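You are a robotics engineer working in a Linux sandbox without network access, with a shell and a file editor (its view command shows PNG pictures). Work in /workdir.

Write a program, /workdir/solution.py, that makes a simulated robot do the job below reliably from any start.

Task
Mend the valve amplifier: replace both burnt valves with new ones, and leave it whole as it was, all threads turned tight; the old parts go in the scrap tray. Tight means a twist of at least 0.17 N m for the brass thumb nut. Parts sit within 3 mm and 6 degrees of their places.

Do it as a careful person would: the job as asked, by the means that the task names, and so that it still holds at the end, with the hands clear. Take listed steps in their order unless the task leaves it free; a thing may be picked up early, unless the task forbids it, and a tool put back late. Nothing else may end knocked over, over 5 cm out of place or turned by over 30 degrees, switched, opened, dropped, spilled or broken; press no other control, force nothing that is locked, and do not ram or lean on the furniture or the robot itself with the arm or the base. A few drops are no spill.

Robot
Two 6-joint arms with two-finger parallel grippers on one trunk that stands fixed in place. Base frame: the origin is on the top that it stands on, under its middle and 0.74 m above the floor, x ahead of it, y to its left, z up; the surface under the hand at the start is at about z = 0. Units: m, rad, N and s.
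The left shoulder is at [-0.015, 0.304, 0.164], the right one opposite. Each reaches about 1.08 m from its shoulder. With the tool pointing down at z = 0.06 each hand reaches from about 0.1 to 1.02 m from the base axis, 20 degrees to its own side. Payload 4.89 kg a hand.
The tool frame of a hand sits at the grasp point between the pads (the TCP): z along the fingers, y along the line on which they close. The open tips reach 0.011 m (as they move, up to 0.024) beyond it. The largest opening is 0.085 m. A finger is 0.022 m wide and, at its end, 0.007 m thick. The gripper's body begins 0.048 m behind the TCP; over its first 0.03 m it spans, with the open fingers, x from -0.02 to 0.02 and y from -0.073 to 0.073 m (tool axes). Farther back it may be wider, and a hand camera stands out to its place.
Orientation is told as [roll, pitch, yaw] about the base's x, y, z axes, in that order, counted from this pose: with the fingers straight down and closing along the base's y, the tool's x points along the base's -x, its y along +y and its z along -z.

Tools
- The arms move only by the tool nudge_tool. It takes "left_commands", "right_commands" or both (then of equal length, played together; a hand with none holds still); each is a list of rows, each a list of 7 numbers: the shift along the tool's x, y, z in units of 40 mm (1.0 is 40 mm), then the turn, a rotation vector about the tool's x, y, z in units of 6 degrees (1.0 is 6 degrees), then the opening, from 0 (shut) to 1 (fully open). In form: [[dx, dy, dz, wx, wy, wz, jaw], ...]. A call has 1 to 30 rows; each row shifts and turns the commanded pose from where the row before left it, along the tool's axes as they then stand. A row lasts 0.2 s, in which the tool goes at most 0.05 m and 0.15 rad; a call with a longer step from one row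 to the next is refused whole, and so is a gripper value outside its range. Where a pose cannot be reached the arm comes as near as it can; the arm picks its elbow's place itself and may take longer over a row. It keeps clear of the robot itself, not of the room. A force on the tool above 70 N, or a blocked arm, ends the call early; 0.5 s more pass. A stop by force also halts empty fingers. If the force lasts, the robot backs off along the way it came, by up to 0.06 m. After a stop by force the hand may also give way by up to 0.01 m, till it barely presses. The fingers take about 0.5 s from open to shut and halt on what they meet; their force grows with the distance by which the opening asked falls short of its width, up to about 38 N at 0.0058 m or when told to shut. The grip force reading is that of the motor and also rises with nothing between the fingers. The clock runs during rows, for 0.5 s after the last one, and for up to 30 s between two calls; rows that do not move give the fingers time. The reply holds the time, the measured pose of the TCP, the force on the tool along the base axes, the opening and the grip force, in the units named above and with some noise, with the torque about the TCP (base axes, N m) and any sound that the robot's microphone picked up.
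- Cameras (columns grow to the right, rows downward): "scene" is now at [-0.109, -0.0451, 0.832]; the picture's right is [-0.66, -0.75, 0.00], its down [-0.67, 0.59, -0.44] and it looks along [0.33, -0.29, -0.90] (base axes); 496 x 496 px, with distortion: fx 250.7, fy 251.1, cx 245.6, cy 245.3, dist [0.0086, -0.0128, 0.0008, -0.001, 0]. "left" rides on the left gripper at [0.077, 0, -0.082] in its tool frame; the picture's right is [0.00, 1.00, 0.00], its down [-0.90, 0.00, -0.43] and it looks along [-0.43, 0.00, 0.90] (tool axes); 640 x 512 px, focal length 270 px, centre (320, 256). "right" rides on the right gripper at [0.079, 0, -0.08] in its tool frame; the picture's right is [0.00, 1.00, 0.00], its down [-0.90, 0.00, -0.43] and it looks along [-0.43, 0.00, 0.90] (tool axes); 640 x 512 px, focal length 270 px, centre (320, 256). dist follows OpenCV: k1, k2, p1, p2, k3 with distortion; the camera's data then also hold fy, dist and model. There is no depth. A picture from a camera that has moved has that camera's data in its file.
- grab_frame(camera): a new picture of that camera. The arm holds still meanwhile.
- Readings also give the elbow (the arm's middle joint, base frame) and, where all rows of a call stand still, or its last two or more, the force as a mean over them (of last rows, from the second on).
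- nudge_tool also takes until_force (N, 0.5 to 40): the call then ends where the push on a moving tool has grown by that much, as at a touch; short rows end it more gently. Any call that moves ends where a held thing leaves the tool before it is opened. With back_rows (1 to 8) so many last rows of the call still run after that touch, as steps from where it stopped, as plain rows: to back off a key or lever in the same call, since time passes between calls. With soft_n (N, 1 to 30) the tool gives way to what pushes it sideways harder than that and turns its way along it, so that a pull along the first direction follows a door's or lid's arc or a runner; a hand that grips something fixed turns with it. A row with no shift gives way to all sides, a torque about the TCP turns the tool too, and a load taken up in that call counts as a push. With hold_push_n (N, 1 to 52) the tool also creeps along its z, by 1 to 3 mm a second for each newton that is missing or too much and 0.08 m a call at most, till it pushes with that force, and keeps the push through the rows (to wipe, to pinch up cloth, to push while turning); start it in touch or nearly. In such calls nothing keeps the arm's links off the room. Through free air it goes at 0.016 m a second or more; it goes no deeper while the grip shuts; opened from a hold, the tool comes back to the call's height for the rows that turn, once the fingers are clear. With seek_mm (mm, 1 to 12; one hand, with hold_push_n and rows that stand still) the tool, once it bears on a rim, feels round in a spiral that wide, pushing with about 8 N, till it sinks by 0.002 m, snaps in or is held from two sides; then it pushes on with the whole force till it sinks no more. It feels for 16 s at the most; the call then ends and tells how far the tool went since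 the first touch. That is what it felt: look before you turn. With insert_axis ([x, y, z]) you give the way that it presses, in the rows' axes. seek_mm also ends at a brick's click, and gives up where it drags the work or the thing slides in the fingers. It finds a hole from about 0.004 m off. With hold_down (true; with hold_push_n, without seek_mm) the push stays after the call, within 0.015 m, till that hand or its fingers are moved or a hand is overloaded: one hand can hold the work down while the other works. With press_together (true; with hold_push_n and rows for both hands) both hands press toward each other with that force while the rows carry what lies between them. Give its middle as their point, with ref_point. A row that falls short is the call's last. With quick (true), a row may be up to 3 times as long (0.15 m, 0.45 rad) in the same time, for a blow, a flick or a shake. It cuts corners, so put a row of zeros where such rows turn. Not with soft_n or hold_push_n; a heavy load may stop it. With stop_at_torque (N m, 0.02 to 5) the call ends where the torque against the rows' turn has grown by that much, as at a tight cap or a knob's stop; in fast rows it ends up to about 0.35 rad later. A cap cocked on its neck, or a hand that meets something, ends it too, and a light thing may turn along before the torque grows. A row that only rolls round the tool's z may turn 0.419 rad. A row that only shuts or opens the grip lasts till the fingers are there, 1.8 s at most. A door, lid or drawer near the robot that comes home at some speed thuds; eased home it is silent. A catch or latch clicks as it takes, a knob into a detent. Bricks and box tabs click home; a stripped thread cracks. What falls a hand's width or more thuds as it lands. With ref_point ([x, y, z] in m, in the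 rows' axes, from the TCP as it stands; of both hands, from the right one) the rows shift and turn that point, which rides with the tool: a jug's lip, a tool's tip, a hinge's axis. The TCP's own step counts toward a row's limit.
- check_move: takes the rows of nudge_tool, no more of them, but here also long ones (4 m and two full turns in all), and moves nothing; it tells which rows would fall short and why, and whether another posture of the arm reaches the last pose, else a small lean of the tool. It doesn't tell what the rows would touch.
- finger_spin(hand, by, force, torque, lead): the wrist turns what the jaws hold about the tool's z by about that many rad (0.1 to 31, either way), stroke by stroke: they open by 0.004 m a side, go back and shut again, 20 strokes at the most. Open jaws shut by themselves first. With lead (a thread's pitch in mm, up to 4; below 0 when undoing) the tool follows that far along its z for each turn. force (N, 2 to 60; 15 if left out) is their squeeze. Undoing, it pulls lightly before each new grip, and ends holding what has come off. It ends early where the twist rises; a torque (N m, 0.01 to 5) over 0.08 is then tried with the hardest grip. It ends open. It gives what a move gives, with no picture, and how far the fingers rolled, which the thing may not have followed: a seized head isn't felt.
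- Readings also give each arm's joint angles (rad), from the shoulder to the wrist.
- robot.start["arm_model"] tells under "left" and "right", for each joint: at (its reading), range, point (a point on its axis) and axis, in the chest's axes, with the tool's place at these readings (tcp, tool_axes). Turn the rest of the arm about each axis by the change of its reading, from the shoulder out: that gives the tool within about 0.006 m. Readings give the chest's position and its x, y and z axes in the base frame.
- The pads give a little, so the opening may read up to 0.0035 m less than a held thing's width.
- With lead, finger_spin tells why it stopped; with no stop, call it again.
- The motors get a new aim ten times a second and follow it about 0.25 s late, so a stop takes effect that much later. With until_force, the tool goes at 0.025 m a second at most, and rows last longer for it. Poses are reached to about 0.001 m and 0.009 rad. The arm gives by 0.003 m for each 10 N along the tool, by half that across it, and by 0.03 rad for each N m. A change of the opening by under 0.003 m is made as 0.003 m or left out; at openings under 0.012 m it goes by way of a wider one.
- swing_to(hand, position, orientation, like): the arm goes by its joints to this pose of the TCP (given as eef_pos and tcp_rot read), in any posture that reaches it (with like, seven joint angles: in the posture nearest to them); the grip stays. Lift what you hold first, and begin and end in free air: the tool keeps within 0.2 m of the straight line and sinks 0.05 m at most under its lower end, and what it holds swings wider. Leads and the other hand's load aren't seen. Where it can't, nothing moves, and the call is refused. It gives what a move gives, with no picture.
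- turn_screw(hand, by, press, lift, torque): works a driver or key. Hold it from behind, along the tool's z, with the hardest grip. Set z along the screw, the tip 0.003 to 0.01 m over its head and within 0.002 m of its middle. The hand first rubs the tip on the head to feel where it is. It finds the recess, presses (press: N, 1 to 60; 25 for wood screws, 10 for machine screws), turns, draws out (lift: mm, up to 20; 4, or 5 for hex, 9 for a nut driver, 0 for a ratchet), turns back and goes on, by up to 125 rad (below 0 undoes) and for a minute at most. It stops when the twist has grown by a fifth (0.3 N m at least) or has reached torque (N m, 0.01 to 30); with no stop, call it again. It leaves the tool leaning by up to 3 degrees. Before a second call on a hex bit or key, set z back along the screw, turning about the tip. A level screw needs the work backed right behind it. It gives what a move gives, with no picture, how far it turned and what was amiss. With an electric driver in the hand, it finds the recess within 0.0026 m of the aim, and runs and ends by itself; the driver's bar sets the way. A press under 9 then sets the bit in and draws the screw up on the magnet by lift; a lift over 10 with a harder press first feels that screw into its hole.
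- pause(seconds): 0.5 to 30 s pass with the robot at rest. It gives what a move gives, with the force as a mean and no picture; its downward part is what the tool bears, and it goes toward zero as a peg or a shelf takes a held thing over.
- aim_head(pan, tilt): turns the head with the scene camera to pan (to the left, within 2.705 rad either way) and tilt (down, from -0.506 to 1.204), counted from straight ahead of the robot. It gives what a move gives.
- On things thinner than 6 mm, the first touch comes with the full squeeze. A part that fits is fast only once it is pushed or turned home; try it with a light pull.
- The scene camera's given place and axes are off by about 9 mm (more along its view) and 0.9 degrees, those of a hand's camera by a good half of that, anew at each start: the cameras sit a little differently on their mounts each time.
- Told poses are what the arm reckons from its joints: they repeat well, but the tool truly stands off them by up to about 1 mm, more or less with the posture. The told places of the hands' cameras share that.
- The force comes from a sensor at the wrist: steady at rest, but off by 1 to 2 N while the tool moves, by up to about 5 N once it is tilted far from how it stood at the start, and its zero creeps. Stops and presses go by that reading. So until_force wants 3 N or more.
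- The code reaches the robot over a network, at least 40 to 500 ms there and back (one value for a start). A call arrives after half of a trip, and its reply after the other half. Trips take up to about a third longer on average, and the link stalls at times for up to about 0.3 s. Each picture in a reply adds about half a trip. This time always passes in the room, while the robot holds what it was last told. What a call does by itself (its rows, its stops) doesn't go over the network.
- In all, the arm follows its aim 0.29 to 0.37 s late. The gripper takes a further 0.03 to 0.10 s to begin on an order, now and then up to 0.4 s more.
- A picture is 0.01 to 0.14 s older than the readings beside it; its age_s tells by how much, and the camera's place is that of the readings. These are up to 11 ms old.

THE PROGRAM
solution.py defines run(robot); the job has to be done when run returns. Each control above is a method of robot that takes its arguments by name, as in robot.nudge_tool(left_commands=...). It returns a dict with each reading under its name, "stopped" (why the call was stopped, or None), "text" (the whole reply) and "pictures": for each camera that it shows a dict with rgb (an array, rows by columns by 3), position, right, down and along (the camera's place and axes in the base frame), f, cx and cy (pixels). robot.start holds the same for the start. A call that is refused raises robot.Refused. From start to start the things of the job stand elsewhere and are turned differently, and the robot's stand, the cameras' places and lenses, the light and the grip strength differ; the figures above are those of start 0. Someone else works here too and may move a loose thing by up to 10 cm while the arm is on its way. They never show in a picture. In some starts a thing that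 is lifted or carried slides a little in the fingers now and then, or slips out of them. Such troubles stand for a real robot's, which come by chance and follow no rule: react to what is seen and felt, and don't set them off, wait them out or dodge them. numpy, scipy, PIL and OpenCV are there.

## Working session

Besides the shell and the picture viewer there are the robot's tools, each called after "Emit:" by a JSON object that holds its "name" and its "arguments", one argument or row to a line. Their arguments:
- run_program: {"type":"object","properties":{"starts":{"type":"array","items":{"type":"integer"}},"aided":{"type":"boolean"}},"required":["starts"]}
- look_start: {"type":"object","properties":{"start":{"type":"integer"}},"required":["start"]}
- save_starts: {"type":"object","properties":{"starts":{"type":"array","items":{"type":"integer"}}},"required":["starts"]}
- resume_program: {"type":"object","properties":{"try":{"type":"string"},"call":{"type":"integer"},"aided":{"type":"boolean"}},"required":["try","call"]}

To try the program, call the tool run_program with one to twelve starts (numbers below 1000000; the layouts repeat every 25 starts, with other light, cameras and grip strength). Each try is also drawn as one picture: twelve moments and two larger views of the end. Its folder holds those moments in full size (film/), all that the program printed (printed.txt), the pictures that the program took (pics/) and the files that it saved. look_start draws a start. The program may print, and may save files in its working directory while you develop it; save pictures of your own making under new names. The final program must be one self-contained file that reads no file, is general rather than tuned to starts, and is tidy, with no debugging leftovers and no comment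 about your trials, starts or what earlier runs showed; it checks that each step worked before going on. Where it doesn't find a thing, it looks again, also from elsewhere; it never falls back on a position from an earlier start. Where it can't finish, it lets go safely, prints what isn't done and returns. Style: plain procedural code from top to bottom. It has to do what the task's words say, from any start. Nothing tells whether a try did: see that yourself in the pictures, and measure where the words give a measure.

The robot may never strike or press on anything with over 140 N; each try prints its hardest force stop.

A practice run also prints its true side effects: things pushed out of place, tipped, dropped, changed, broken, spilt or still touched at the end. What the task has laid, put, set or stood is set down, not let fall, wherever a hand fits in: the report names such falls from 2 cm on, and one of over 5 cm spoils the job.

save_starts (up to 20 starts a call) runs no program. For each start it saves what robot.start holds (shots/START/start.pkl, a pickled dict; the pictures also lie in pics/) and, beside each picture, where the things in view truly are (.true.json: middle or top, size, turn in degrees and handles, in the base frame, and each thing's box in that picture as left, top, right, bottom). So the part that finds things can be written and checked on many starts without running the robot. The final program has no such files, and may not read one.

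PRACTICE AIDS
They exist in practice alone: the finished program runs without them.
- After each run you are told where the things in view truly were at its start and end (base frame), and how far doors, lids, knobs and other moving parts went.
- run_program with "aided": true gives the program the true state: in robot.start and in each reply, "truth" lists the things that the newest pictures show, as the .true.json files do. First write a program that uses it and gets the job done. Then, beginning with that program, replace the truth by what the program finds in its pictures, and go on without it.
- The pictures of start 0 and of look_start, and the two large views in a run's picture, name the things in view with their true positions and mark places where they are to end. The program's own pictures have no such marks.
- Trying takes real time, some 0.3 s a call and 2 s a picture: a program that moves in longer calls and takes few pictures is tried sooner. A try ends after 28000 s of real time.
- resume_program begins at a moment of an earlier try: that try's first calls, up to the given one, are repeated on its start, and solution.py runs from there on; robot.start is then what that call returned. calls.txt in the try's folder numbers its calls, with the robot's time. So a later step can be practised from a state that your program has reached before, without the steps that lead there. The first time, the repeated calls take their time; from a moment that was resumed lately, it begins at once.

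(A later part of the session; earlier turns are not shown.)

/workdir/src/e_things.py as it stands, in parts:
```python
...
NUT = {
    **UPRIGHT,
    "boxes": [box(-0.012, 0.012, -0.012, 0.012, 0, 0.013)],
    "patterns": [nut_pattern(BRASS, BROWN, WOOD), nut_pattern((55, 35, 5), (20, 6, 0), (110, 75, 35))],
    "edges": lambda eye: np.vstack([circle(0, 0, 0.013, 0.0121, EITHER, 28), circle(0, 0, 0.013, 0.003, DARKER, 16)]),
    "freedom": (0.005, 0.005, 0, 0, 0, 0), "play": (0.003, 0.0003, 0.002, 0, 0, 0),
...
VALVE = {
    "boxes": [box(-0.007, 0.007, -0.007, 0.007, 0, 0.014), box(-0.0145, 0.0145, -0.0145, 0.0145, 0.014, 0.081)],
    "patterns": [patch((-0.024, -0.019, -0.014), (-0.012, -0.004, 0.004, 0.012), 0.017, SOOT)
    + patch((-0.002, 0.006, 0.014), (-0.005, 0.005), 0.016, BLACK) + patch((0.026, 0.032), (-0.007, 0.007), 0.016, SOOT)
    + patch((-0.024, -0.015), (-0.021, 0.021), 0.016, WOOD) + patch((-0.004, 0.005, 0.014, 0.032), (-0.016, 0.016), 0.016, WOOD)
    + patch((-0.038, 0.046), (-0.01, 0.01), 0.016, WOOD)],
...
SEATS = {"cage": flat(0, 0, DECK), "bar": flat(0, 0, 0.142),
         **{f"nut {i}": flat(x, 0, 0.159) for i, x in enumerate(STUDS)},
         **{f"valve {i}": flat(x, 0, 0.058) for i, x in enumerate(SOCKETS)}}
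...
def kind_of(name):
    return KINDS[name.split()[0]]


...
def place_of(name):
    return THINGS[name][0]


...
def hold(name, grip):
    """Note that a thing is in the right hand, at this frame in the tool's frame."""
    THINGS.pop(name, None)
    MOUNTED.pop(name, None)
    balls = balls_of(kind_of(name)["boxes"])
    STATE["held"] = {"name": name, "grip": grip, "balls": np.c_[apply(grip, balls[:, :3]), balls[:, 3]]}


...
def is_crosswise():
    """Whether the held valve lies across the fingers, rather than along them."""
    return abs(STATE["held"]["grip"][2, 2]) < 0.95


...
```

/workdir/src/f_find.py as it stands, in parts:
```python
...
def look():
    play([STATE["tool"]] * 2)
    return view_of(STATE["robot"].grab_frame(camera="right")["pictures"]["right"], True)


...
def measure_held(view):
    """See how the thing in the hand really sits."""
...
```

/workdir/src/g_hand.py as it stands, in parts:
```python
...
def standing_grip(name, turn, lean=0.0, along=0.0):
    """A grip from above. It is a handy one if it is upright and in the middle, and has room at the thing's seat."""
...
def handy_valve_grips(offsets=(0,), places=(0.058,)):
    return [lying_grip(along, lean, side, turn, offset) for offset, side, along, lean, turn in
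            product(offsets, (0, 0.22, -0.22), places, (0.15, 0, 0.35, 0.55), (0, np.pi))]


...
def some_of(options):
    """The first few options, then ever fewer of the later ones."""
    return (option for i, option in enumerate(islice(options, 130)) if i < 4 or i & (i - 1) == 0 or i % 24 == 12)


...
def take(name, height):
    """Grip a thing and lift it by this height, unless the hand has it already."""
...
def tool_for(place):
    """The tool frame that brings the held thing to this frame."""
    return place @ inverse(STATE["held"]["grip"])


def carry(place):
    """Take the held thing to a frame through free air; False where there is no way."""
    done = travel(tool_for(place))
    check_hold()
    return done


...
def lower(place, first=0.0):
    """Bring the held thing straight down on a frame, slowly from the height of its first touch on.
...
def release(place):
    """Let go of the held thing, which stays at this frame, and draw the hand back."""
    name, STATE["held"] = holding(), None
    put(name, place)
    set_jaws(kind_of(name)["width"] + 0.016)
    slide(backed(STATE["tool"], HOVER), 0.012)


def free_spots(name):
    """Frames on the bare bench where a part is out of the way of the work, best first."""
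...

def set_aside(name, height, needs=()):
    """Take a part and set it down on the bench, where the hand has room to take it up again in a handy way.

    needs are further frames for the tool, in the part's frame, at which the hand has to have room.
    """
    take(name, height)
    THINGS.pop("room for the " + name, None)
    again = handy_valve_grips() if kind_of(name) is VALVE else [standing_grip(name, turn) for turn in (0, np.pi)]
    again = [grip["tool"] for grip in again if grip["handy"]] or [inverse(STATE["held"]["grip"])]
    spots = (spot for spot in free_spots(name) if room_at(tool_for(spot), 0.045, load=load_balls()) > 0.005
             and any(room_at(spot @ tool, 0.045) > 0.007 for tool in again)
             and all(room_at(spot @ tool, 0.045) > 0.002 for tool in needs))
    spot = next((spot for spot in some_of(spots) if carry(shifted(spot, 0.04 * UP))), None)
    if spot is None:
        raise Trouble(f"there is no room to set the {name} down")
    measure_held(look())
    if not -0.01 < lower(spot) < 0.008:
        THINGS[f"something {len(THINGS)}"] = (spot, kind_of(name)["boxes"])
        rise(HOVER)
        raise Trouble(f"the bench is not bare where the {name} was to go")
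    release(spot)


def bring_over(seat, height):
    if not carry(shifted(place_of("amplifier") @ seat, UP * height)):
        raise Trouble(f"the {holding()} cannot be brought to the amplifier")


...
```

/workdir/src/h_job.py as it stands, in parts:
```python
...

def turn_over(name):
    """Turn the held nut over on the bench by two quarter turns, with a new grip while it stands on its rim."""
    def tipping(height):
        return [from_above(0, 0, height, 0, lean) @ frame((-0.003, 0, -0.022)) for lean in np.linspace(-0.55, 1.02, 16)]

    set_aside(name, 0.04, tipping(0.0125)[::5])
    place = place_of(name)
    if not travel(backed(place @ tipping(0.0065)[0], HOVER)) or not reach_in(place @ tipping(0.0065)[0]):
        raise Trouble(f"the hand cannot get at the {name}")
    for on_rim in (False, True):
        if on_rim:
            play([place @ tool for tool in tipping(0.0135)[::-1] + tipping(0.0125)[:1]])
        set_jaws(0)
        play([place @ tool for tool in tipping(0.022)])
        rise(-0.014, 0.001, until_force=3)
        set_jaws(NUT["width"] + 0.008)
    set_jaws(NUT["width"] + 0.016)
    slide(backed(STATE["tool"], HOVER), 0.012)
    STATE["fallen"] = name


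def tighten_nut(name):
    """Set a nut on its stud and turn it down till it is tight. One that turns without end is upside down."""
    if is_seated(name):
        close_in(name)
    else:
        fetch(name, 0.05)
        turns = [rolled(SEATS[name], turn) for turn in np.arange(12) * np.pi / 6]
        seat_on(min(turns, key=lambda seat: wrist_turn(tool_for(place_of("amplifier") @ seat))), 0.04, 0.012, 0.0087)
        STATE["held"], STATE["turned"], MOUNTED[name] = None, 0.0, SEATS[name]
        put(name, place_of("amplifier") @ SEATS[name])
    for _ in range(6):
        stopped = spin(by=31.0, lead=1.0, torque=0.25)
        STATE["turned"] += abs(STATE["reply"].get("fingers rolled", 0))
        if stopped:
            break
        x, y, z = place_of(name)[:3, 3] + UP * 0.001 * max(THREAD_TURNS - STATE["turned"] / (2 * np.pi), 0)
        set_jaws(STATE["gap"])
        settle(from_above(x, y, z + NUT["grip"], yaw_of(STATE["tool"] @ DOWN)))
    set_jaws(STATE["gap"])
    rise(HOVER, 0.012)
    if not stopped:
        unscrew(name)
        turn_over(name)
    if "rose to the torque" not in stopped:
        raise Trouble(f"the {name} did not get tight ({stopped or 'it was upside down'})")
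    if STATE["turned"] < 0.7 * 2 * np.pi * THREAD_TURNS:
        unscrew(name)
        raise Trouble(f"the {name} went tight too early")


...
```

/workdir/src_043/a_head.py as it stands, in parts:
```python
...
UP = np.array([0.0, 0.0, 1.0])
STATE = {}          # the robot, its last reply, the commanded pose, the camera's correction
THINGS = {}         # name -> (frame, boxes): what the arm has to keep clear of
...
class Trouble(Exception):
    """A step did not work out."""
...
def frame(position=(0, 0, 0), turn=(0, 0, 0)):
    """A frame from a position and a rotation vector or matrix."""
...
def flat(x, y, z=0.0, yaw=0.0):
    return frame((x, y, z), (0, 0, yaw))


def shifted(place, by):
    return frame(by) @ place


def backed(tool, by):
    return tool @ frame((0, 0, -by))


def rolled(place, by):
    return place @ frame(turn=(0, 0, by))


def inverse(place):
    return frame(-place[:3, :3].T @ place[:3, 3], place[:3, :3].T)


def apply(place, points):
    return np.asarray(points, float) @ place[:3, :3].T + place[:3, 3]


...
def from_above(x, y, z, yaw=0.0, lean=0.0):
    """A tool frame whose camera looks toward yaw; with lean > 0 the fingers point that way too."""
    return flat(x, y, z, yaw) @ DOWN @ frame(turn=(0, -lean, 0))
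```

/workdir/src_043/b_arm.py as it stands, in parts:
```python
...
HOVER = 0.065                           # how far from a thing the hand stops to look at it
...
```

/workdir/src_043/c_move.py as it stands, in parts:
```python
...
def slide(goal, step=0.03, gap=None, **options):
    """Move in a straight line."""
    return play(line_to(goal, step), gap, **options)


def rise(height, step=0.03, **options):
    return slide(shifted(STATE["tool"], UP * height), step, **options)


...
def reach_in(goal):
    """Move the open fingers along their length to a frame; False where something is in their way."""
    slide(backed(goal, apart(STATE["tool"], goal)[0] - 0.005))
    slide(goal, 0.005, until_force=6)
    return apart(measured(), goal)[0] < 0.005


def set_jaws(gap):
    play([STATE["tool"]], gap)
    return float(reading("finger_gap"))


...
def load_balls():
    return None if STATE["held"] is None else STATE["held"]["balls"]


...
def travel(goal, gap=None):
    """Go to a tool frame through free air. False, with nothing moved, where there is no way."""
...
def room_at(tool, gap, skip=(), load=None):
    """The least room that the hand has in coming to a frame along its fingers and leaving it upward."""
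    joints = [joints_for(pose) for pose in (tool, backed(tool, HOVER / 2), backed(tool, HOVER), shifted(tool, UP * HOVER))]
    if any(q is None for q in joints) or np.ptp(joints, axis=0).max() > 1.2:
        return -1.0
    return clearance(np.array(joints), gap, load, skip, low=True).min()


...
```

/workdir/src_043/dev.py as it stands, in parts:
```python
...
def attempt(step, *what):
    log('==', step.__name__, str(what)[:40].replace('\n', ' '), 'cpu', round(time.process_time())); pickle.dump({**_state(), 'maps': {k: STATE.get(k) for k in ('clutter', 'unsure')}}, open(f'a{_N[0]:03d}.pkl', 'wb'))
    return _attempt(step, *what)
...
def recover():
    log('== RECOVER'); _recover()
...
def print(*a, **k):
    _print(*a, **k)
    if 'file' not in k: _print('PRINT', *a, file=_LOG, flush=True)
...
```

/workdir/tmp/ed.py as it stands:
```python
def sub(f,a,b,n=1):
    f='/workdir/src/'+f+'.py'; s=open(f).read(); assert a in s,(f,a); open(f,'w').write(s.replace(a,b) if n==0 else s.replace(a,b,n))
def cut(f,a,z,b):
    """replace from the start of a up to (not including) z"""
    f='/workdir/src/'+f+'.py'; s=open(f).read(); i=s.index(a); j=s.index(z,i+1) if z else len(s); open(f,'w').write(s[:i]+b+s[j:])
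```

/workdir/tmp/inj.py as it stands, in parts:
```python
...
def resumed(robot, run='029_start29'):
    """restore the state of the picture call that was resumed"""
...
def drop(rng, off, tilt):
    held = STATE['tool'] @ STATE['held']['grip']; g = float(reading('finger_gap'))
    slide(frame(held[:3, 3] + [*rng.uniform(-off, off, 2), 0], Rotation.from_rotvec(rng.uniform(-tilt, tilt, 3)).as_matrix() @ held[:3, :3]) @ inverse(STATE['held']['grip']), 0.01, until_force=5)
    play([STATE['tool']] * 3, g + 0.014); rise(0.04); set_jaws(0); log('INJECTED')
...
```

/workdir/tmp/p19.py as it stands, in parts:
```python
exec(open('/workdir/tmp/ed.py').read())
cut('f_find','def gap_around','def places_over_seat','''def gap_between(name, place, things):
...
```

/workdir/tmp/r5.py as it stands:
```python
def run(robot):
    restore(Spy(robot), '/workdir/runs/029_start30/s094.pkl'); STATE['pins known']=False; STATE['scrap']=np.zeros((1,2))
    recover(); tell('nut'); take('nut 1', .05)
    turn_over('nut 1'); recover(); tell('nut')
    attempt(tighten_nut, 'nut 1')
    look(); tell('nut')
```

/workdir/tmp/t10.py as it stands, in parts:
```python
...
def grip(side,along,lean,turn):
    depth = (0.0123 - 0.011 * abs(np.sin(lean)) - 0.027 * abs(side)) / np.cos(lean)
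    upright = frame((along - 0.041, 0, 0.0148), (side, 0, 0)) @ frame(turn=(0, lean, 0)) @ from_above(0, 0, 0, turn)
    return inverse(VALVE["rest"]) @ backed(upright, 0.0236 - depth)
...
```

```bash
cd /workdir && cat > tmp/p20.py <<'E'
exec(open('/workdir/tmp/ed.py').read())
cut('g_hand','def set_aside','def bring_over','''def set_down(name, needs, pose=np.eye(4)):
    """Set the held part on a free spot of the bench, in this pose; returns the spot.

    needs are lists of frames for the tool there; the hand has to have room at one frame out of each.
    """
    spots = (spot for spot in free_spots(name) if room_at(tool_for(spot @ pose), 0.045, load=load_balls()) > 0.005
             and all(any(room_at(spot @ tool, 0.045) > 0.007 for tool in tools) for tools in needs))
    spot = next((spot for spot in some_of(spots) if carry(shifted(spot @ pose, 0.04 * UP))), None)
    if spot is None:
        raise Trouble(f"there is no room to set the {name} down")
    measure_held(look())
    if not -0.01 < lower(spot @ pose) < 0.008:
        THINGS[f"something {len(THINGS)}"] = (spot, kind_of(name)["boxes"])
        rise(HOVER)
        raise Trouble(f"the bench is not bare where the {name} was to go")
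    release(spot @ pose)
    return spot


def set_aside(name, height):
    """Take a part and set it down on the bench, where the hand can take it up again in a handy way."""
    take(name, height)
    THINGS.pop("room for the " + name, None)
    again = handy_valve_grips() if kind_of(name) is VALVE else [standing_grip(name, turn) for turn in (0, np.pi)]
    set_down(name, [[grip["tool"] for grip in again if grip["handy"]] or [inverse(STATE["held"]["grip"])]])


''')
cut('h_job','def turn_over','def tighten_nut','''def turn_over(name):
    """Turn the held nut over on the bench: take it at a slant, stand it on its rim and tip it on."""
    slanted = from_above(0, 0, 0.0065, 0, 0.7) @ frame((-0.004, 0, -0.022))
    tool = set_down(name, [[slanted]]) @ slanted
    if not travel(backed(tool, HOVER)) or not reach_in(tool):
        raise Trouble(f"the hand cannot get at the {name}")
    set_jaws(0)
    hold(name, inverse(slanted))
    rise(0.05, 0.008)
    pushes = [from_above(-0.026, 0, 0.043, turn) for turn in (0, np.pi)]
    spot = set_down(name, [pushes], frame((-0.0065, 0, 0.0125), (0, np.pi / 2, 0)))
    STATE["fallen"] = name
    for tool in spot @ pushes:
        if travel(backed(tool, HOVER), 0) and reach_in(tool):
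            slide(shifted(tool, 0.03 * spot[:3, 0]), 0.003, until_force=5)
            break
    rise(HOVER)


''')
E
python3 tmp/p20.py; ./build.sh src/dev.py tmp/inj.py tmp/r5.py
```

```text
2165 solution.py
```

Emit:
{"name": "resume_program", "arguments": {
  "try": "029_start30",
  "call": 94,
  "aided": true
}}

```text
start 30: the program ran to its end; ended at 816 s after 97 calls; force stops 0; side effects: none; picture: runs/044_start30/film.png
truly, at the start (base frame, m): valve amplifier middle [0.256, -0.613, 0.086], turned -48.0 degrees; valve cage middle [0.236, -0.631, 0.117], turned -48.0 degrees; valve middle [0.405, -0.847, 0.015], turned 169.0 degrees; valve middle [0.236, -0.631, 0.099], turned -48.0 degrees; valve middle [0.278, -0.916, 0.015], turned -116.0 degrees; brass thumb nut middle [0.184, -0.573, 0.165], turned -48.0 degrees; brass thumb nut middle [0.287, -0.69, 0.165], turned -48.0 degrees; burnt valve middle [0.206, -0.598, 0.099], turned -48.0 degrees; burnt valve middle [0.265, -0.664, 0.099], turned -48.0 degrees; scrap tray top [0.281, -0.325, 0.004], turned -83.0 degrees; amplifier leaflet middle [0.585, -0.575, 0.233], turned -90.0 degrees; scrap tray middle [0.281, -0.325, 0.016], turned -83.0 degrees; tape machine leaflet middle [0.648, 0.16, 0.218], turned -90.0 degrees; tape machine knob middle [0.421, -0.215, 0.009], turned -90.0 degrees; reel platter middle [0.361, -0.185, 0.006], turned -90.0 degrees
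truly, at the end (base frame, m): valve amplifier middle [0.256, -0.613, 0.086], turned -49.0 degrees; valve cage middle [0.235, -0.631, 0.117], turned -49.0 degrees; valve middle [0.405, -0.847, 0.015], turned 169.0 degrees; valve middle [0.278, -0.916, 0.015], turned -116.0 degrees; brass thumb nut middle [0.35, -0.513, 0.007], turned -73.0 degrees; brass thumb nut middle [0.287, -0.69, 0.165], turned 60.0 degrees; scrap tray top [0.281, -0.325, 0.004], turned -83.0 degrees; valve holder middle [0.296, -0.83, 0.011], turned -90.0 degrees; amplifier leaflet middle [0.585, -0.575, 0.233], turned -90.0 degrees; white mini plug middle [0.321, -0.945, 0.006], turned 90.0 degrees; white mini plug middle [0.321, -0.985, 0.006], turned 90.0 degrees; white synth lead middle [0.439, -0.965, 0.002]; blue mini plug middle [0.321, -1.025, 0.006], turned 90.0 degrees; scrap tray middle [0.281, -0.325, 0.016], turned -83.0 degrees; blue mini plug middle [0.321, -1.065, 0.006], turned 90.0 degrees
   true brass thumb nut [-0.013  0.164  0.007] -24 0
   true brass thumb nut [-0.008  0.093  0.102] 74 180
   true brass thumb nut [-0.012  0.164  0.007] -24 0
   true brass thumb nut [-0.045  0.209  0.007] 154 0
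   true reel nut [-0.304  0.435  0.007] -41 0
   true brass thumb nut [-0.013  0.164  0.007] -24 0
   true brass thumb nut [ 0.078 -0.001  0.165] 109 0
```

```bash
cd /workdir && python3 - <<'E'
exec(open('/workdir/tmp/ed.py').read())
sub('h_job','''    hold(name, inverse(slanted))
''','''    hold(name, inverse(slanted))
    STATE["handy"] = False
''')
E
cat >> tmp/inj.py <<'E'
def report(name):
    word = {'spare': 'valve'}.get(name.split()[0], name.split()[0]); amp = place_of('amplifier')
    c = apply(place_of(name), (0, 0, {'valve': .0405, 'nut': .0065, 'bar': .006, 'cage': .062}[word]))
    T = [t for t in STATE.get('truth') or [] if t['name'].endswith(word) and 'centre' in t and not (word == 'valve' and abs(t['centre'][2] - .099) < .0015 and t['tilt'] < 2)]
    if not T: return print('no truth; est', c)
    t = min(T, key=lambda t: np.linalg.norm(c - t['centre']))
    print(f'v{_N[1]}', name, 'true', (apply(inverse(amp), t['centre']) * 1e3).round().astype(int), 'tilt', t['tilt'], 'err', ((c - t['centre']) * 1e3).round().astype(int), 'tilt', round(np.degrees(np.arccos(min(place_of(name)[2, 2], 1)))))
def again(name, seat, rng):
    """bring the held thing over the amplifier or the bench and drop it"""
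    kind = kind_of(name); amp = place_of('amplifier')
    for _ in range(40):
        if kind is VALVE and is_crosswise():
            pose = amp @ flat(rng.uniform(-.1, .1), rng.uniform(.0, .06), rng.uniform(.09, .13), rng.uniform(-3.1, 3.1)) @ VALVE['rest']
            if carry(pose): return drop(rng, .003, .1)
        elif kind is VALVE:
            hold(name, inverse(from_above(0, 0, VALVE['grip']))); pose = amp @ rolled(seat, rng.choice([0, np.pi]))
            if carry(shifted(pose, UP * .09)):
                slide(tool_for(shifted(pose, UP * rng.uniform(.03, .07))), until_force=6); return drop(rng, .008, rng.choice([.1, .25, .4]))
        else:
            h, off, tilt = {'nut': (rng.uniform(.03, .05), .008, .3), 'bar': (rng.uniform(.04, .06), .003, .04), 'cage': (.13, .002, .02)}[name.split()[0]]
            if carry(shifted(amp @ rolled(seat, rng.uniform(-3, 3) if kind is NUT else 0), UP * h)): return drop(rng, off, tilt)
    raise Trouble('no drop place')
E
cat > tmp/r6.py <<'E'
def run(robot):
    n = resumed(robot); seed = int(time.time()) % 10000; rng = np.random.default_rng(seed); STATE['pins known'] = True; STATE['scrap'] = STATE['scrap'][:, :2]
    name, seat, height, step, what = {136: ('valve 0', 'valve 0', .125, scrap, ()), 156: ('valve 2', 'valve 2', .125, scrap, ()), 246: ('spare 0', 'valve 0', .125, plug_in, ('valve 0',)),
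        300: ('spare 1', 'valve 2', .125, plug_in, ('valve 2',)), 114: ('bar', 'bar', .06, set_aside, (.05,)), 323: ('bar', 'bar', .06, refit, (.06, .029)), 96: ('cage', 'cage', .13, refit, (.13, .0165)),
        88: ('nut 1', 'nut 1', .05, tighten_nut, ())}[n]
    try:
        for k in range(4):
            attempt(take, name, height); again(name, SEATS[seat], rng)
            try: recover()
            finally: report(name)
        attempt(step, name, *what); print('done')
    except Trouble as e: print('FAILED', e)
E
./build.sh src/dev.py tmp/inj.py tmp/r6.py
```

```text
2194 solution.py
```

Emit:
{"name": "resume_program", "arguments": {
  "try": "029_start29",
  "call": 136,
  "aided": true
}}

```text
start 29: the program ran to its end; ended at 715 s after 30 calls; force stops 0; side effects: amp burnt was dropped, not set down; picture: runs/045_start29/film.png
truly, at the start (base frame, m): valve amplifier middle [0.235, -0.183, 0.086], turned -87.0 degrees; valve cage middle [0.208, -0.184, 0.117], turned -87.0 degrees; valve middle [0.42, -0.34, 0.015], turned -109.0 degrees; valve middle [0.418, -0.277, 0.015], turned -127.0 degrees; brass thumb nut middle [0.204, -0.106, 0.165], turned -87.0 degrees; brass thumb nut middle [0.211, -0.262, 0.165], turned -87.0 degrees; scrap tray top [0.176, 0.046, 0.004], turned -95.0 degrees; amplifier leaflet middle [0.585, -0.175, 0.233], turned -90.0 degrees; valve holder middle [0.296, -0.43, 0.011], turned -90.0 degrees
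truly, at the end (base frame, m): valve amplifier middle [0.235, -0.183, 0.086], turned -87.0 degrees; valve retainer bar middle [0.087, -0.156, 0.006], turned 89.0 degrees; valve cage middle [0.392, -0.045, 0.062], turned 90.0 degrees; valve middle [0.42, -0.34, 0.015], turned -109.0 degrees; valve middle [0.207, -0.184, 0.099], turned -87.0 degrees; valve middle [0.418, -0.277, 0.015], turned -127.0 degrees; brass thumb nut middle [0.312, -0.005, 0.007], turned 174.0 degrees; brass thumb nut middle [0.301, 0.056, 0.007], turned -167.0 degrees; burnt valve middle [0.126, -0.119, 0.015], turned -15.0 degrees; burnt valve middle [0.209, -0.228, 0.099], turned -87.0 degrees; scrap tray top [0.176, 0.046, 0.004], turned -95.0 degrees; scrap tray middle [0.176, 0.046, 0.016], turned -95.0 degrees; amplifier leaflet middle [0.585, -0.175, 0.233], turned -90.0 degrees; valve holder middle [0.296, -0.43, 0.011], turned -90.0 degrees
v4 valve 0 true [-70 -76  15] tilt 93 err [0 1 1] tilt 93
take: the hand cannot get at the valve 0
take: the hand cannot get at the valve 0
take: the hand cannot get at the valve 0
take: the hand cannot get at the valve 0
take: the hand cannot get at the valve 0
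take: the hand cannot get at the valve 0
FAILED take failed again and again
```

Emit:
{"name": "resume_program", "arguments": {
  "try": "029_start29",
  "call": 246,
  "aided": true
}}

```text
start 29: the program ran to its end; ended at 1130 s after 87 calls; force stops 0; side effects: none; picture: runs/046_start29/film.png
truly, at the start (base frame, m): valve amplifier middle [0.235, -0.183, 0.086], turned -87.0 degrees; valve cage middle [0.208, -0.184, 0.117], turned -87.0 degrees; valve middle [0.42, -0.34, 0.015], turned -109.0 degrees; valve middle [0.418, -0.277, 0.015], turned -127.0 degrees; brass thumb nut middle [0.204, -0.106, 0.165], turned -87.0 degrees; brass thumb nut middle [0.211, -0.262, 0.165], turned -87.0 degrees; scrap tray top [0.176, 0.046, 0.004], turned -95.0 degrees; amplifier leaflet middle [0.585, -0.175, 0.233], turned -90.0 degrees; valve holder middle [0.296, -0.43, 0.011], turned -90.0 degrees
truly, at the end (base frame, m): valve amplifier middle [0.235, -0.183, 0.086], turned -87.0 degrees; valve retainer bar middle [0.09, -0.155, 0.006], turned 90.0 degrees; valve cage middle [0.392, -0.045, 0.062], turned 90.0 degrees; valve middle [0.42, -0.34, 0.015], turned -109.0 degrees; valve middle [0.207, -0.184, 0.099], turned -87.0 degrees; valve middle [0.254, -0.215, 0.07], turned -6.0 degrees; brass thumb nut middle [0.312, -0.005, 0.007], turned 174.0 degrees; brass thumb nut middle [0.301, 0.056, 0.007], turned -167.0 degrees; burnt valve middle [0.226, 0.037, 0.019], turned -18.0 degrees; burnt valve middle [0.158, 0.033, 0.019], turned -36.0 degrees; scrap tray top [0.176, 0.045, 0.004], turned -95.0 degrees; valve holder middle [0.296, -0.43, 0.011], turned -90.0 degrees; amplifier leaflet middle [0.585, -0.175, 0.233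], turned -90.0 degrees; scrap tray middle [0.176, 0.045, 0.016], turned -95.0 degrees; tape machine knob middle [0.301, 0.215, 0.009], turned -90.0 degrees; reel platter middle [0.361, 0.215, 0.006], turned -90.0 degrees
v3 spare 0 true [-17  49  70] tilt 92 err [-2  1  2] tilt 84
take: the jaws did not close on the spare 0
take: the jaws did not close on the spare 0
v9 spare 0 true [33 47 70] tilt 92 err [-1 -2  2] tilt 84
take: the hand cannot get at the spare 0
take: the hand cannot get at the spare 0
take: the hand cannot get at the spare 0
take: the hand cannot get at the spare 0
take: the hand cannot get at the spare 0
take: the hand cannot get at the spare 0
FAILED take failed again and again
```

```bash
cd /workdir && cat build.sh && wc -l src/*.py && ls runs | tail -20 && cat src/a_head.py src/b_arm.py
```

```text
#!/bin/bash
cd /workdir
cat src/a_head.py src/b_arm.py src/c_move.py src/d_see.py src/e_things.py src/f_find.py src/g_hand.py src/h_job.py "$@" > solution.py
python3 -m py_compile solution.py && wc -l solution.py
    97 src/a_head.py
   217 src/b_arm.py
   157 src/c_move.py
   297 src/d_see.py
    69 src/dev.py
   211 src/e_things.py
   275 src/f_find.py
   266 src/g_hand.py
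   532 src/h_job.py
  2121 total
029_start29
029_start30
029_start35
029_start38
031_start29
032_start35
033_start35
034_start30
035_start29
036_start29
037_start29
038_start29
039_start29
040_start29
041_start29
042_start29
043_start30
044_start30
045_start29
046_start29
"""Mend the valve amplifier: open it, swap the two burnt valves for new ones and close it again.

The right arm does the job; the left one only holds a new valve while the right one changes its
grip. Places are 4 x 4 frames in the base frame. Things are found by colour, then measured by fitting
their edges in the hand camera's pictures. Every move through the air is checked against a model of
the arm and the bench.
"""
from itertools import islice, product

import cv2
import numpy as np
from scipy.spatial.transform import Rotation

UP = np.array([0.0, 0.0, 1.0])
STATE = {}          # the robot, its last reply, the commanded pose, the camera's correction
THINGS = {}         # name -> (frame, boxes): what the arm has to keep clear of
MOUNTED = {}        # name -> frame on the amplifier, for the parts that sit on it


class Trouble(Exception):
    """A step did not work out."""


# ---------------------------------------------------------------- frames

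def frame(position=(0, 0, 0), turn=(0, 0, 0)):
    """A frame from a position and a rotation vector or matrix."""
    result = np.eye(4)
    turn = np.asarray(turn, float)
    result[:3, :3] = turn if turn.ndim == 2 else cv2.Rodrigues(turn)[0]
    result[:3, 3] = position
    return result


def flat(x, y, z=0.0, yaw=0.0):
    return frame((x, y, z), (0, 0, yaw))


def shifted(place, by):
    return frame(by) @ place


def backed(tool, by):
    return tool @ frame((0, 0, -by))


def rolled(place, by):
    return place @ frame(turn=(0, 0, by))


def inverse(place):
    return frame(-place[:3, :3].T @ place[:3, 3], place[:3, :3].T)


def apply(place, points):
    return np.asarray(points, float) @ place[:3, :3].T + place[:3, 3]


def turn_of(place):
    return Rotation.from_matrix(place[:3, :3]).as_rotvec()


def yaw_of(place):
    return np.arctan2(place[1, 0], place[0, 0])


def apart(a, b):
    """Distance and angle between two frames."""
    cosine = (np.sum(a[:3, :3] * b[:3, :3]) - 1) / 2
    return np.linalg.norm(a[:3, 3] - b[:3, 3]), np.arccos(np.clip(cosine, -1, 1))


def between(a, b, share):
    turn = frame(turn=turn_of(inverse(a) @ b) * share)
    return frame(a[:3, 3] + (b[:3, 3] - a[:3, 3]) * share, (a @ turn)[:3, :3])


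def wrapped(angle, period=2 * np.pi):
    return (angle + period / 2) % period - period / 2


def box(x0, x1, y0, y1, z0, z1):
    return np.array([[x0, y0, z0], [x1, y1, z1]], float)


def corners(bounds):
    return np.array([[x, y, z] for x in bounds[:, 0] for y in bounds[:, 1] for z in bounds[:, 2]])


DOWN = frame(turn=(0, np.pi, 0))        # fingers straight down, closing along y


def from_above(x, y, z, yaw=0.0, lean=0.0):
    """A tool frame whose camera looks toward yaw; with lean > 0 the fingers point that way too."""
    return flat(x, y, z, yaw) @ DOWN @ frame(turn=(0, -lean, 0))


# ---------------------------------------------------------------- the arm's geometry

JOINT_LOW = np.array([-2.9, -1.6, 0.15, -1.1, 0.3, -2.98])
JOINT_HIGH = np.array([2.9, 1.9, 2.8, 4.7, 2.84, 2.98])
FOOT = np.array([0.06, -0.42])          # the right arm's first axis
SHOULDER_SWEEP = 0.224                  # how far its shoulder swings out, at the height of the cage
OWN_MARGIN = 0.01                       # how far the robot keeps its fingers from its arm
SPIN_RADIUS = 0.195                     # nearer to the first axis than this, the shoulder is in the way of rolling fingers
HOVER = 0.065                           # how far from a thing the hand stops to look at it
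CLUTTER_HEIGHT = 0.035
ARM_GIVE = 0.008                        # how far the hand lags when it drags the amplifier
CAMERA_MOUNT = rolled(frame((0.077, 0, -0.0814), (0, -np.radians(25.5), 0)), np.pi / 2)
TRUNK = (np.eye(4), [box(-0.13, 0.055, -0.05, 0.05, 0, 0.19), box(-0.02, 0.14, 0.34, 0.5, 0, 0.24)])
NECK = (frame((0, 0, 0.164), (0, -0.246, 0)), [box(-0.022, 0.022, -0.022, 0.022, 0, 0.7), box(-0.08, 0.1, -0.09, 0.09, 0.58, 0.8)])
HAND_BOXES = [box(-0.043, 0.043, -0.043, 0.043, -0.17, -0.072), box(0.03, 0.105, -0.035, 0.035, -0.137, -0.073),
              box(-0.02, 0.02, -0.066, 0.066, -0.08, -0.025), box(-0.012, 0.012, -0.034, 0.034, -0.025, 0.023)]


def skeleton(joints, side=1):
    """The tool frames, and the points and axes of the links, for rows of joint angles."""
    q = np.atleast_2d(joints)[:, :, None]
    heading, zero = side * q[:, 0], 0 * q[:, 0]
    ahead = np.hstack([np.cos(heading), np.sin(heading), zero])
    aside = side * np.hstack([-np.sin(heading), np.cos(heading), zero])
    bend = q[:, 1] + q[:, 2]
    pitch = bend - q[:, 3]
    base = zero + [FOOT[0], side * FOOT[1], 0.164]
    elbow = base + 0.425 * (np.sin(q[:, 1]) * ahead + np.cos(q[:, 1]) * UP)
    wrist = elbow + 0.392 * (np.sin(bend) * ahead + np.cos(bend) * UP)
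    onward = np.cos(pitch) * ahead - np.sin(pitch) * UP
    centre = wrist + 0.134 * aside + 0.1 * onward
    z = aside * np.cos(q[:, 4]) - (np.sin(pitch) * ahead + np.cos(pitch) * UP) * np.sin(q[:, 4])
    x = -onward * np.cos(q[:, 5]) - side * np.cross(z, onward) * np.sin(q[:, 5])
    tools = np.tile(np.eye(4), (len(q), 1, 1))
    tools[:, :3] = np.stack([x, np.cross(z, x), z, centre + 0.242 * z], axis=2)
    return tools, base, elbow, wrist, centre, aside, onward


def joints_for(tool):
    """The right arm's joint angles for a tool frame, or None where it is out of reach."""
    x, z = tool[:3, 0], tool[:3, 2]
    centre = tool[:3, 3] - 0.242 * z - [*FOOT, 0.164]
    radius = np.hypot(centre[0], centre[1])
    if radius < 0.15:
        return None
    heading = np.arctan2(centre[1], centre[0]) - np.arcsin(0.134 / radius)
    ahead = np.array([np.cos(heading), np.sin(heading), 0])
    pitch = np.arctan2(-z @ ahead, -z[2])
    onward = np.cos(pitch) * ahead - np.sin(pitch) * UP
    out, high = (centre - 0.1 * onward) @ ahead, centre[2] - 0.1 * onward[2]
    cosine = (out ** 2 + high ** 2 - 0.425 ** 2 - 0.392 ** 2) / (2 * 0.425 * 0.392)
    if abs(cosine) > 1:
        return None
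    elbow = np.arccos(cosine)
    shoulder = np.arctan2(out, high) - np.arctan2(0.392 * np.sin(elbow), 0.425 + 0.392 * cosine)
    swing = np.arccos(np.clip(z[1] * ahead[0] - z[0] * ahead[1], -1, 1))
    roll = np.arctan2(-np.cross(z, onward) @ x, -onward @ x)
    joints = np.array([heading, shoulder, elbow, shoulder + elbow - pitch, swing, roll])
    return joints if np.all(joints > JOINT_LOW) and np.all(joints < JOINT_HIGH) else None


def swung(tool, by):
    """Where a turn of the right arm's first joint takes a tool frame."""
    return flat(*FOOT, 0, by) @ flat(*-FOOT) @ tool


def tip_reach(gap):
    """How far the finger tips stand beyond the TCP."""
    return np.sqrt(0.0572 ** 2 - (gap / 2 - 0.005) ** 2) - 0.0335


def finger_parts(gap):
    """One finger as straight pieces: (y, z) at both ends, half width along x, half thickness."""
    y, tip = gap / 2, tip_reach(gap)
    knuckle = (y + 0.0255, tip - 0.051)
    crank = (0.055 + gap / 12, -0.063 - gap * 0.28)
    return [((y + 0.004, tip - 0.004), (y + 0.004, tip - 0.036), 0.011, 0.004),
            ((y + 0.007, tip - 0.026), (y + 0.012, tip - 0.045), 0.013, 0.007),
            ((y + 0.012, tip - 0.042), knuckle, 0.014, 0.007),
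            (knuckle, crank, 0.014, 0.008),
            ((y + 0.008, tip - 0.046), (0.013, -0.077), 0.02, 0.007)]


def hand_balls(gap):
    """The gripper and its camera as balls (x, y, z, radius) in the tool frame."""
    balls = [(0, 0, z, 0.043) for z in (-0.135, -0.115, -0.095)]
    balls += [(0, y, -0.07, 0.023) for y in (-0.02, 0, 0.02)]
    balls += [(x, y, z, 0.022) for x, z in ((0.05, -0.115), (0.083, -0.095)) for y in (-0.012, 0.012)]
    for start, end, width, radius in finger_parts(gap):
        for y, z in np.linspace(start, end, 5):
            balls += [(x, side * y, z, radius) for x in (radius - width, 0, width - radius) for side in (-1, 1)]
    return np.array(balls)


def balls_of(boxes):
    """Fill boxes with balls."""
    balls = []
    for low, high in boxes:
        radius = min(np.min(high - low) / 2, 0.014)
        axes = [np.linspace(a + radius, b - radius, int(np.ceil((b - a - 2 * radius) / 0.016)) + 1)
                for a, b in zip(low, high)]
        balls += [(x, y, z, radius) for x in axes[0] for y in axes[1] for z in axes[2]]
    return np.array(balls)


def arm_balls(joints):
    """The tool frames, and the links as balls: centres, radii and the number of their link."""
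    tools, base, elbow, wrist, centre, aside, onward = skeleton(joints)
    z = tools[:, :3, 2]
    ahead = np.cross(aside, UP)
    links = [(base - 0.13 * UP, base + 0.02 * UP, 0.066, 4),
             (base + 0.05 * aside, base + 0.145 * aside, 0.075, 5),
             (base + 0.138 * aside, elbow + 0.138 * aside, 0.062, 14),
             (elbow + 0.02 * aside, elbow + 0.155 * aside, 0.07, 4),
             (elbow + 0.007 * aside, wrist + 0.007 * aside, 0.047, 13),
             (wrist - 0.025 * aside, wrist + 0.134 * aside, 0.05, 6),
             (centre - 0.125 * onward, centre, 0.05, 5),
             (centre - 0.025 * z, centre + 0.085 * z, 0.047, 5)]
    rim = base + 0.186 * aside
    links += [(rim + 0.046 * spoke, rim - 0.046 * spoke, 0.03, 2)
              for spoke in (ahead, UP, 0.707 * (ahead + UP), 0.707 * (ahead - UP))]
    links += [(base + 0.138 * aside, base + 0.138 * aside, 0.086, 1)]
    centres = np.concatenate([np.linspace(a, b, count, axis=1) for a, b, _, count in links], axis=1)
    counts = [link[3] for link in links]
    numbers = [*range(8), 1, 1, 1, 1, 1]
    return tools, centres, np.repeat([link[2] for link in links], counts), np.repeat(numbers, counts)


def box_distance(points, place, boxes):
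    """Distance from each point to the nearest of a thing's boxes (below 0 inside)."""
    local = apply(inverse(place), points)
    nearest = np.inf
    for low, high in boxes:
        out = np.maximum(low - local, local - high)
        nearest = np.minimum(nearest, np.linalg.norm(np.maximum(out, 0), axis=-1) + np.minimum(out.max(-1), 0))
    return nearest


def room_distance(points, skip=()):
    """Distance from each point to the known things and to the odds and ends on the bench."""
    nearest = np.hypot(bench_distance("clutter", points), np.maximum(points[..., 2] - CLUTTER_HEIGHT, 0))
    for name, (place, boxes) in THINGS.items():
        if name not in skip:
            nearest = np.minimum(nearest, box_distance(points, place, boxes))
    return nearest


def clearance(joints, gap, load=None, skip=(), low=False):
    """The least room that arm, hand and load have, for each row of joint angles.

    The hand and its load may touch the things named in skip; with low, also the bench. On the way
    (not low) the shoulder's room counts threefold: it follows the first joint alone and cannot stray.
    """
    tools, arm, radii, link = arm_balls(joints)
    hand = hand_balls(gap) if load is None else np.vstack([hand_balls(gap), load])
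    held = hand[:, :3] @ tools[:, :3, :3].transpose(0, 2, 1) + tools[:, None, :3, 3]
    room = [(room_distance(arm[:, link == 1]) - radii[link == 1]) * (1 if low else 3),
            np.minimum(room_distance(arm[:, link > 1]), arm[:, link > 1, 2] - 0.01) - radii[link > 1],
            room_distance(held, skip) - hand[:, 3]]
    bulky = slice(0, 10) if low else slice(None)
    room.append(held[:, bulky, 2] - hand[bulky, 3])
    every = np.r_[0:10, 10:len(hand):5]
    for mine, my_radii, others in ((held[:, every], hand[every, 3] + OWN_MARGIN * (every >= 10), (link < 3) | (link == 4)),
                                   (arm[:, link > 4], radii[link > 4], link < 3)):
        spans = np.linalg.norm(mine[:, :, None] - arm[:, None, others], axis=3) - radii[others]
        room.append(spans.min(2) - my_radii)
    return np.min([part.min(1) for part in room], axis=0)


def joint_steps(a, b, step=0.035):
    weights = np.array([1, 1, 1, 0.5, 0.5, 0.3])
    return np.linspace(a, b, int(np.max(np.abs(b - a) * weights) / step) + 2)


def find_path(start, goal, gap, load=None):
    """Joint waypoints from start to goal that keep clear of everything, or None."""
    ends = clearance(np.array([start, goal]), gap, load)

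    def free(a, b):
        steps = joint_steps(a, b)
        wanted = np.full(len(steps), 0.015)
        for end, room in zip((start, goal), ends):
            wanted = np.minimum(wanted, room - 0.002 + 0.02 * np.abs(steps - end).max(1))
        return all(np.all(clearance(steps[part], gap, load) >= wanted[part])
                   for part in (slice(None, None, 6), slice(None)))

    def raised(joints, height):
        tool = skeleton(joints)[0][0]
        return joints_for(shifted(tool, UP * max(height - tool[2, 3], 0)))

    if free(start, goal):
        return [start, goal]
    for height in (0.14, 0.2, 0.26, 0.32, 0.38, 0.44):
        path = [start, raised(start, height), raised(goal, height), goal]
        if all(q is not None for q in path) and all(free(a, b) for a, b in zip(path, path[1:])):
            return path
    random = np.random.default_rng(0)
    trees = [[[start]], [[goal]]]
    for count in range(240):
        grown, other = trees[count % 2], trees[1 - count % 2]
        near = (start, goal)[random.integers(2)]
        level = random.uniform() < 0.7 and max(abs(q[4] - np.pi / 2) for q in (start, goal)) < 0.05
        via = near + random.normal(size=6) * [0.4, 0.35, 0.4, 0.4, 0.3, 0.9]
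        if level:
            via[3:5] = via[1] + via[2] - (near[1] + near[2] - near[3]), near[4]
        via = np.clip(via, JOINT_LOW, JOINT_HIGH)
        if skeleton(via)[0][0, 2, 2] > -0.45 or clearance(via, gap, load)[0] < 0.015:
            continue
        stems = [min(tree, key=lambda path: np.abs(path[-1] - via).sum()) for tree in (grown, other)]
        if free(stems[0][-1], via):
            grown.append(stems[0] + [via])
            if free(via, stems[1][-1]):
                path = grown[-1] + stems[1][::-1]
                return path[::-1] if count % 2 else path
    return None
```

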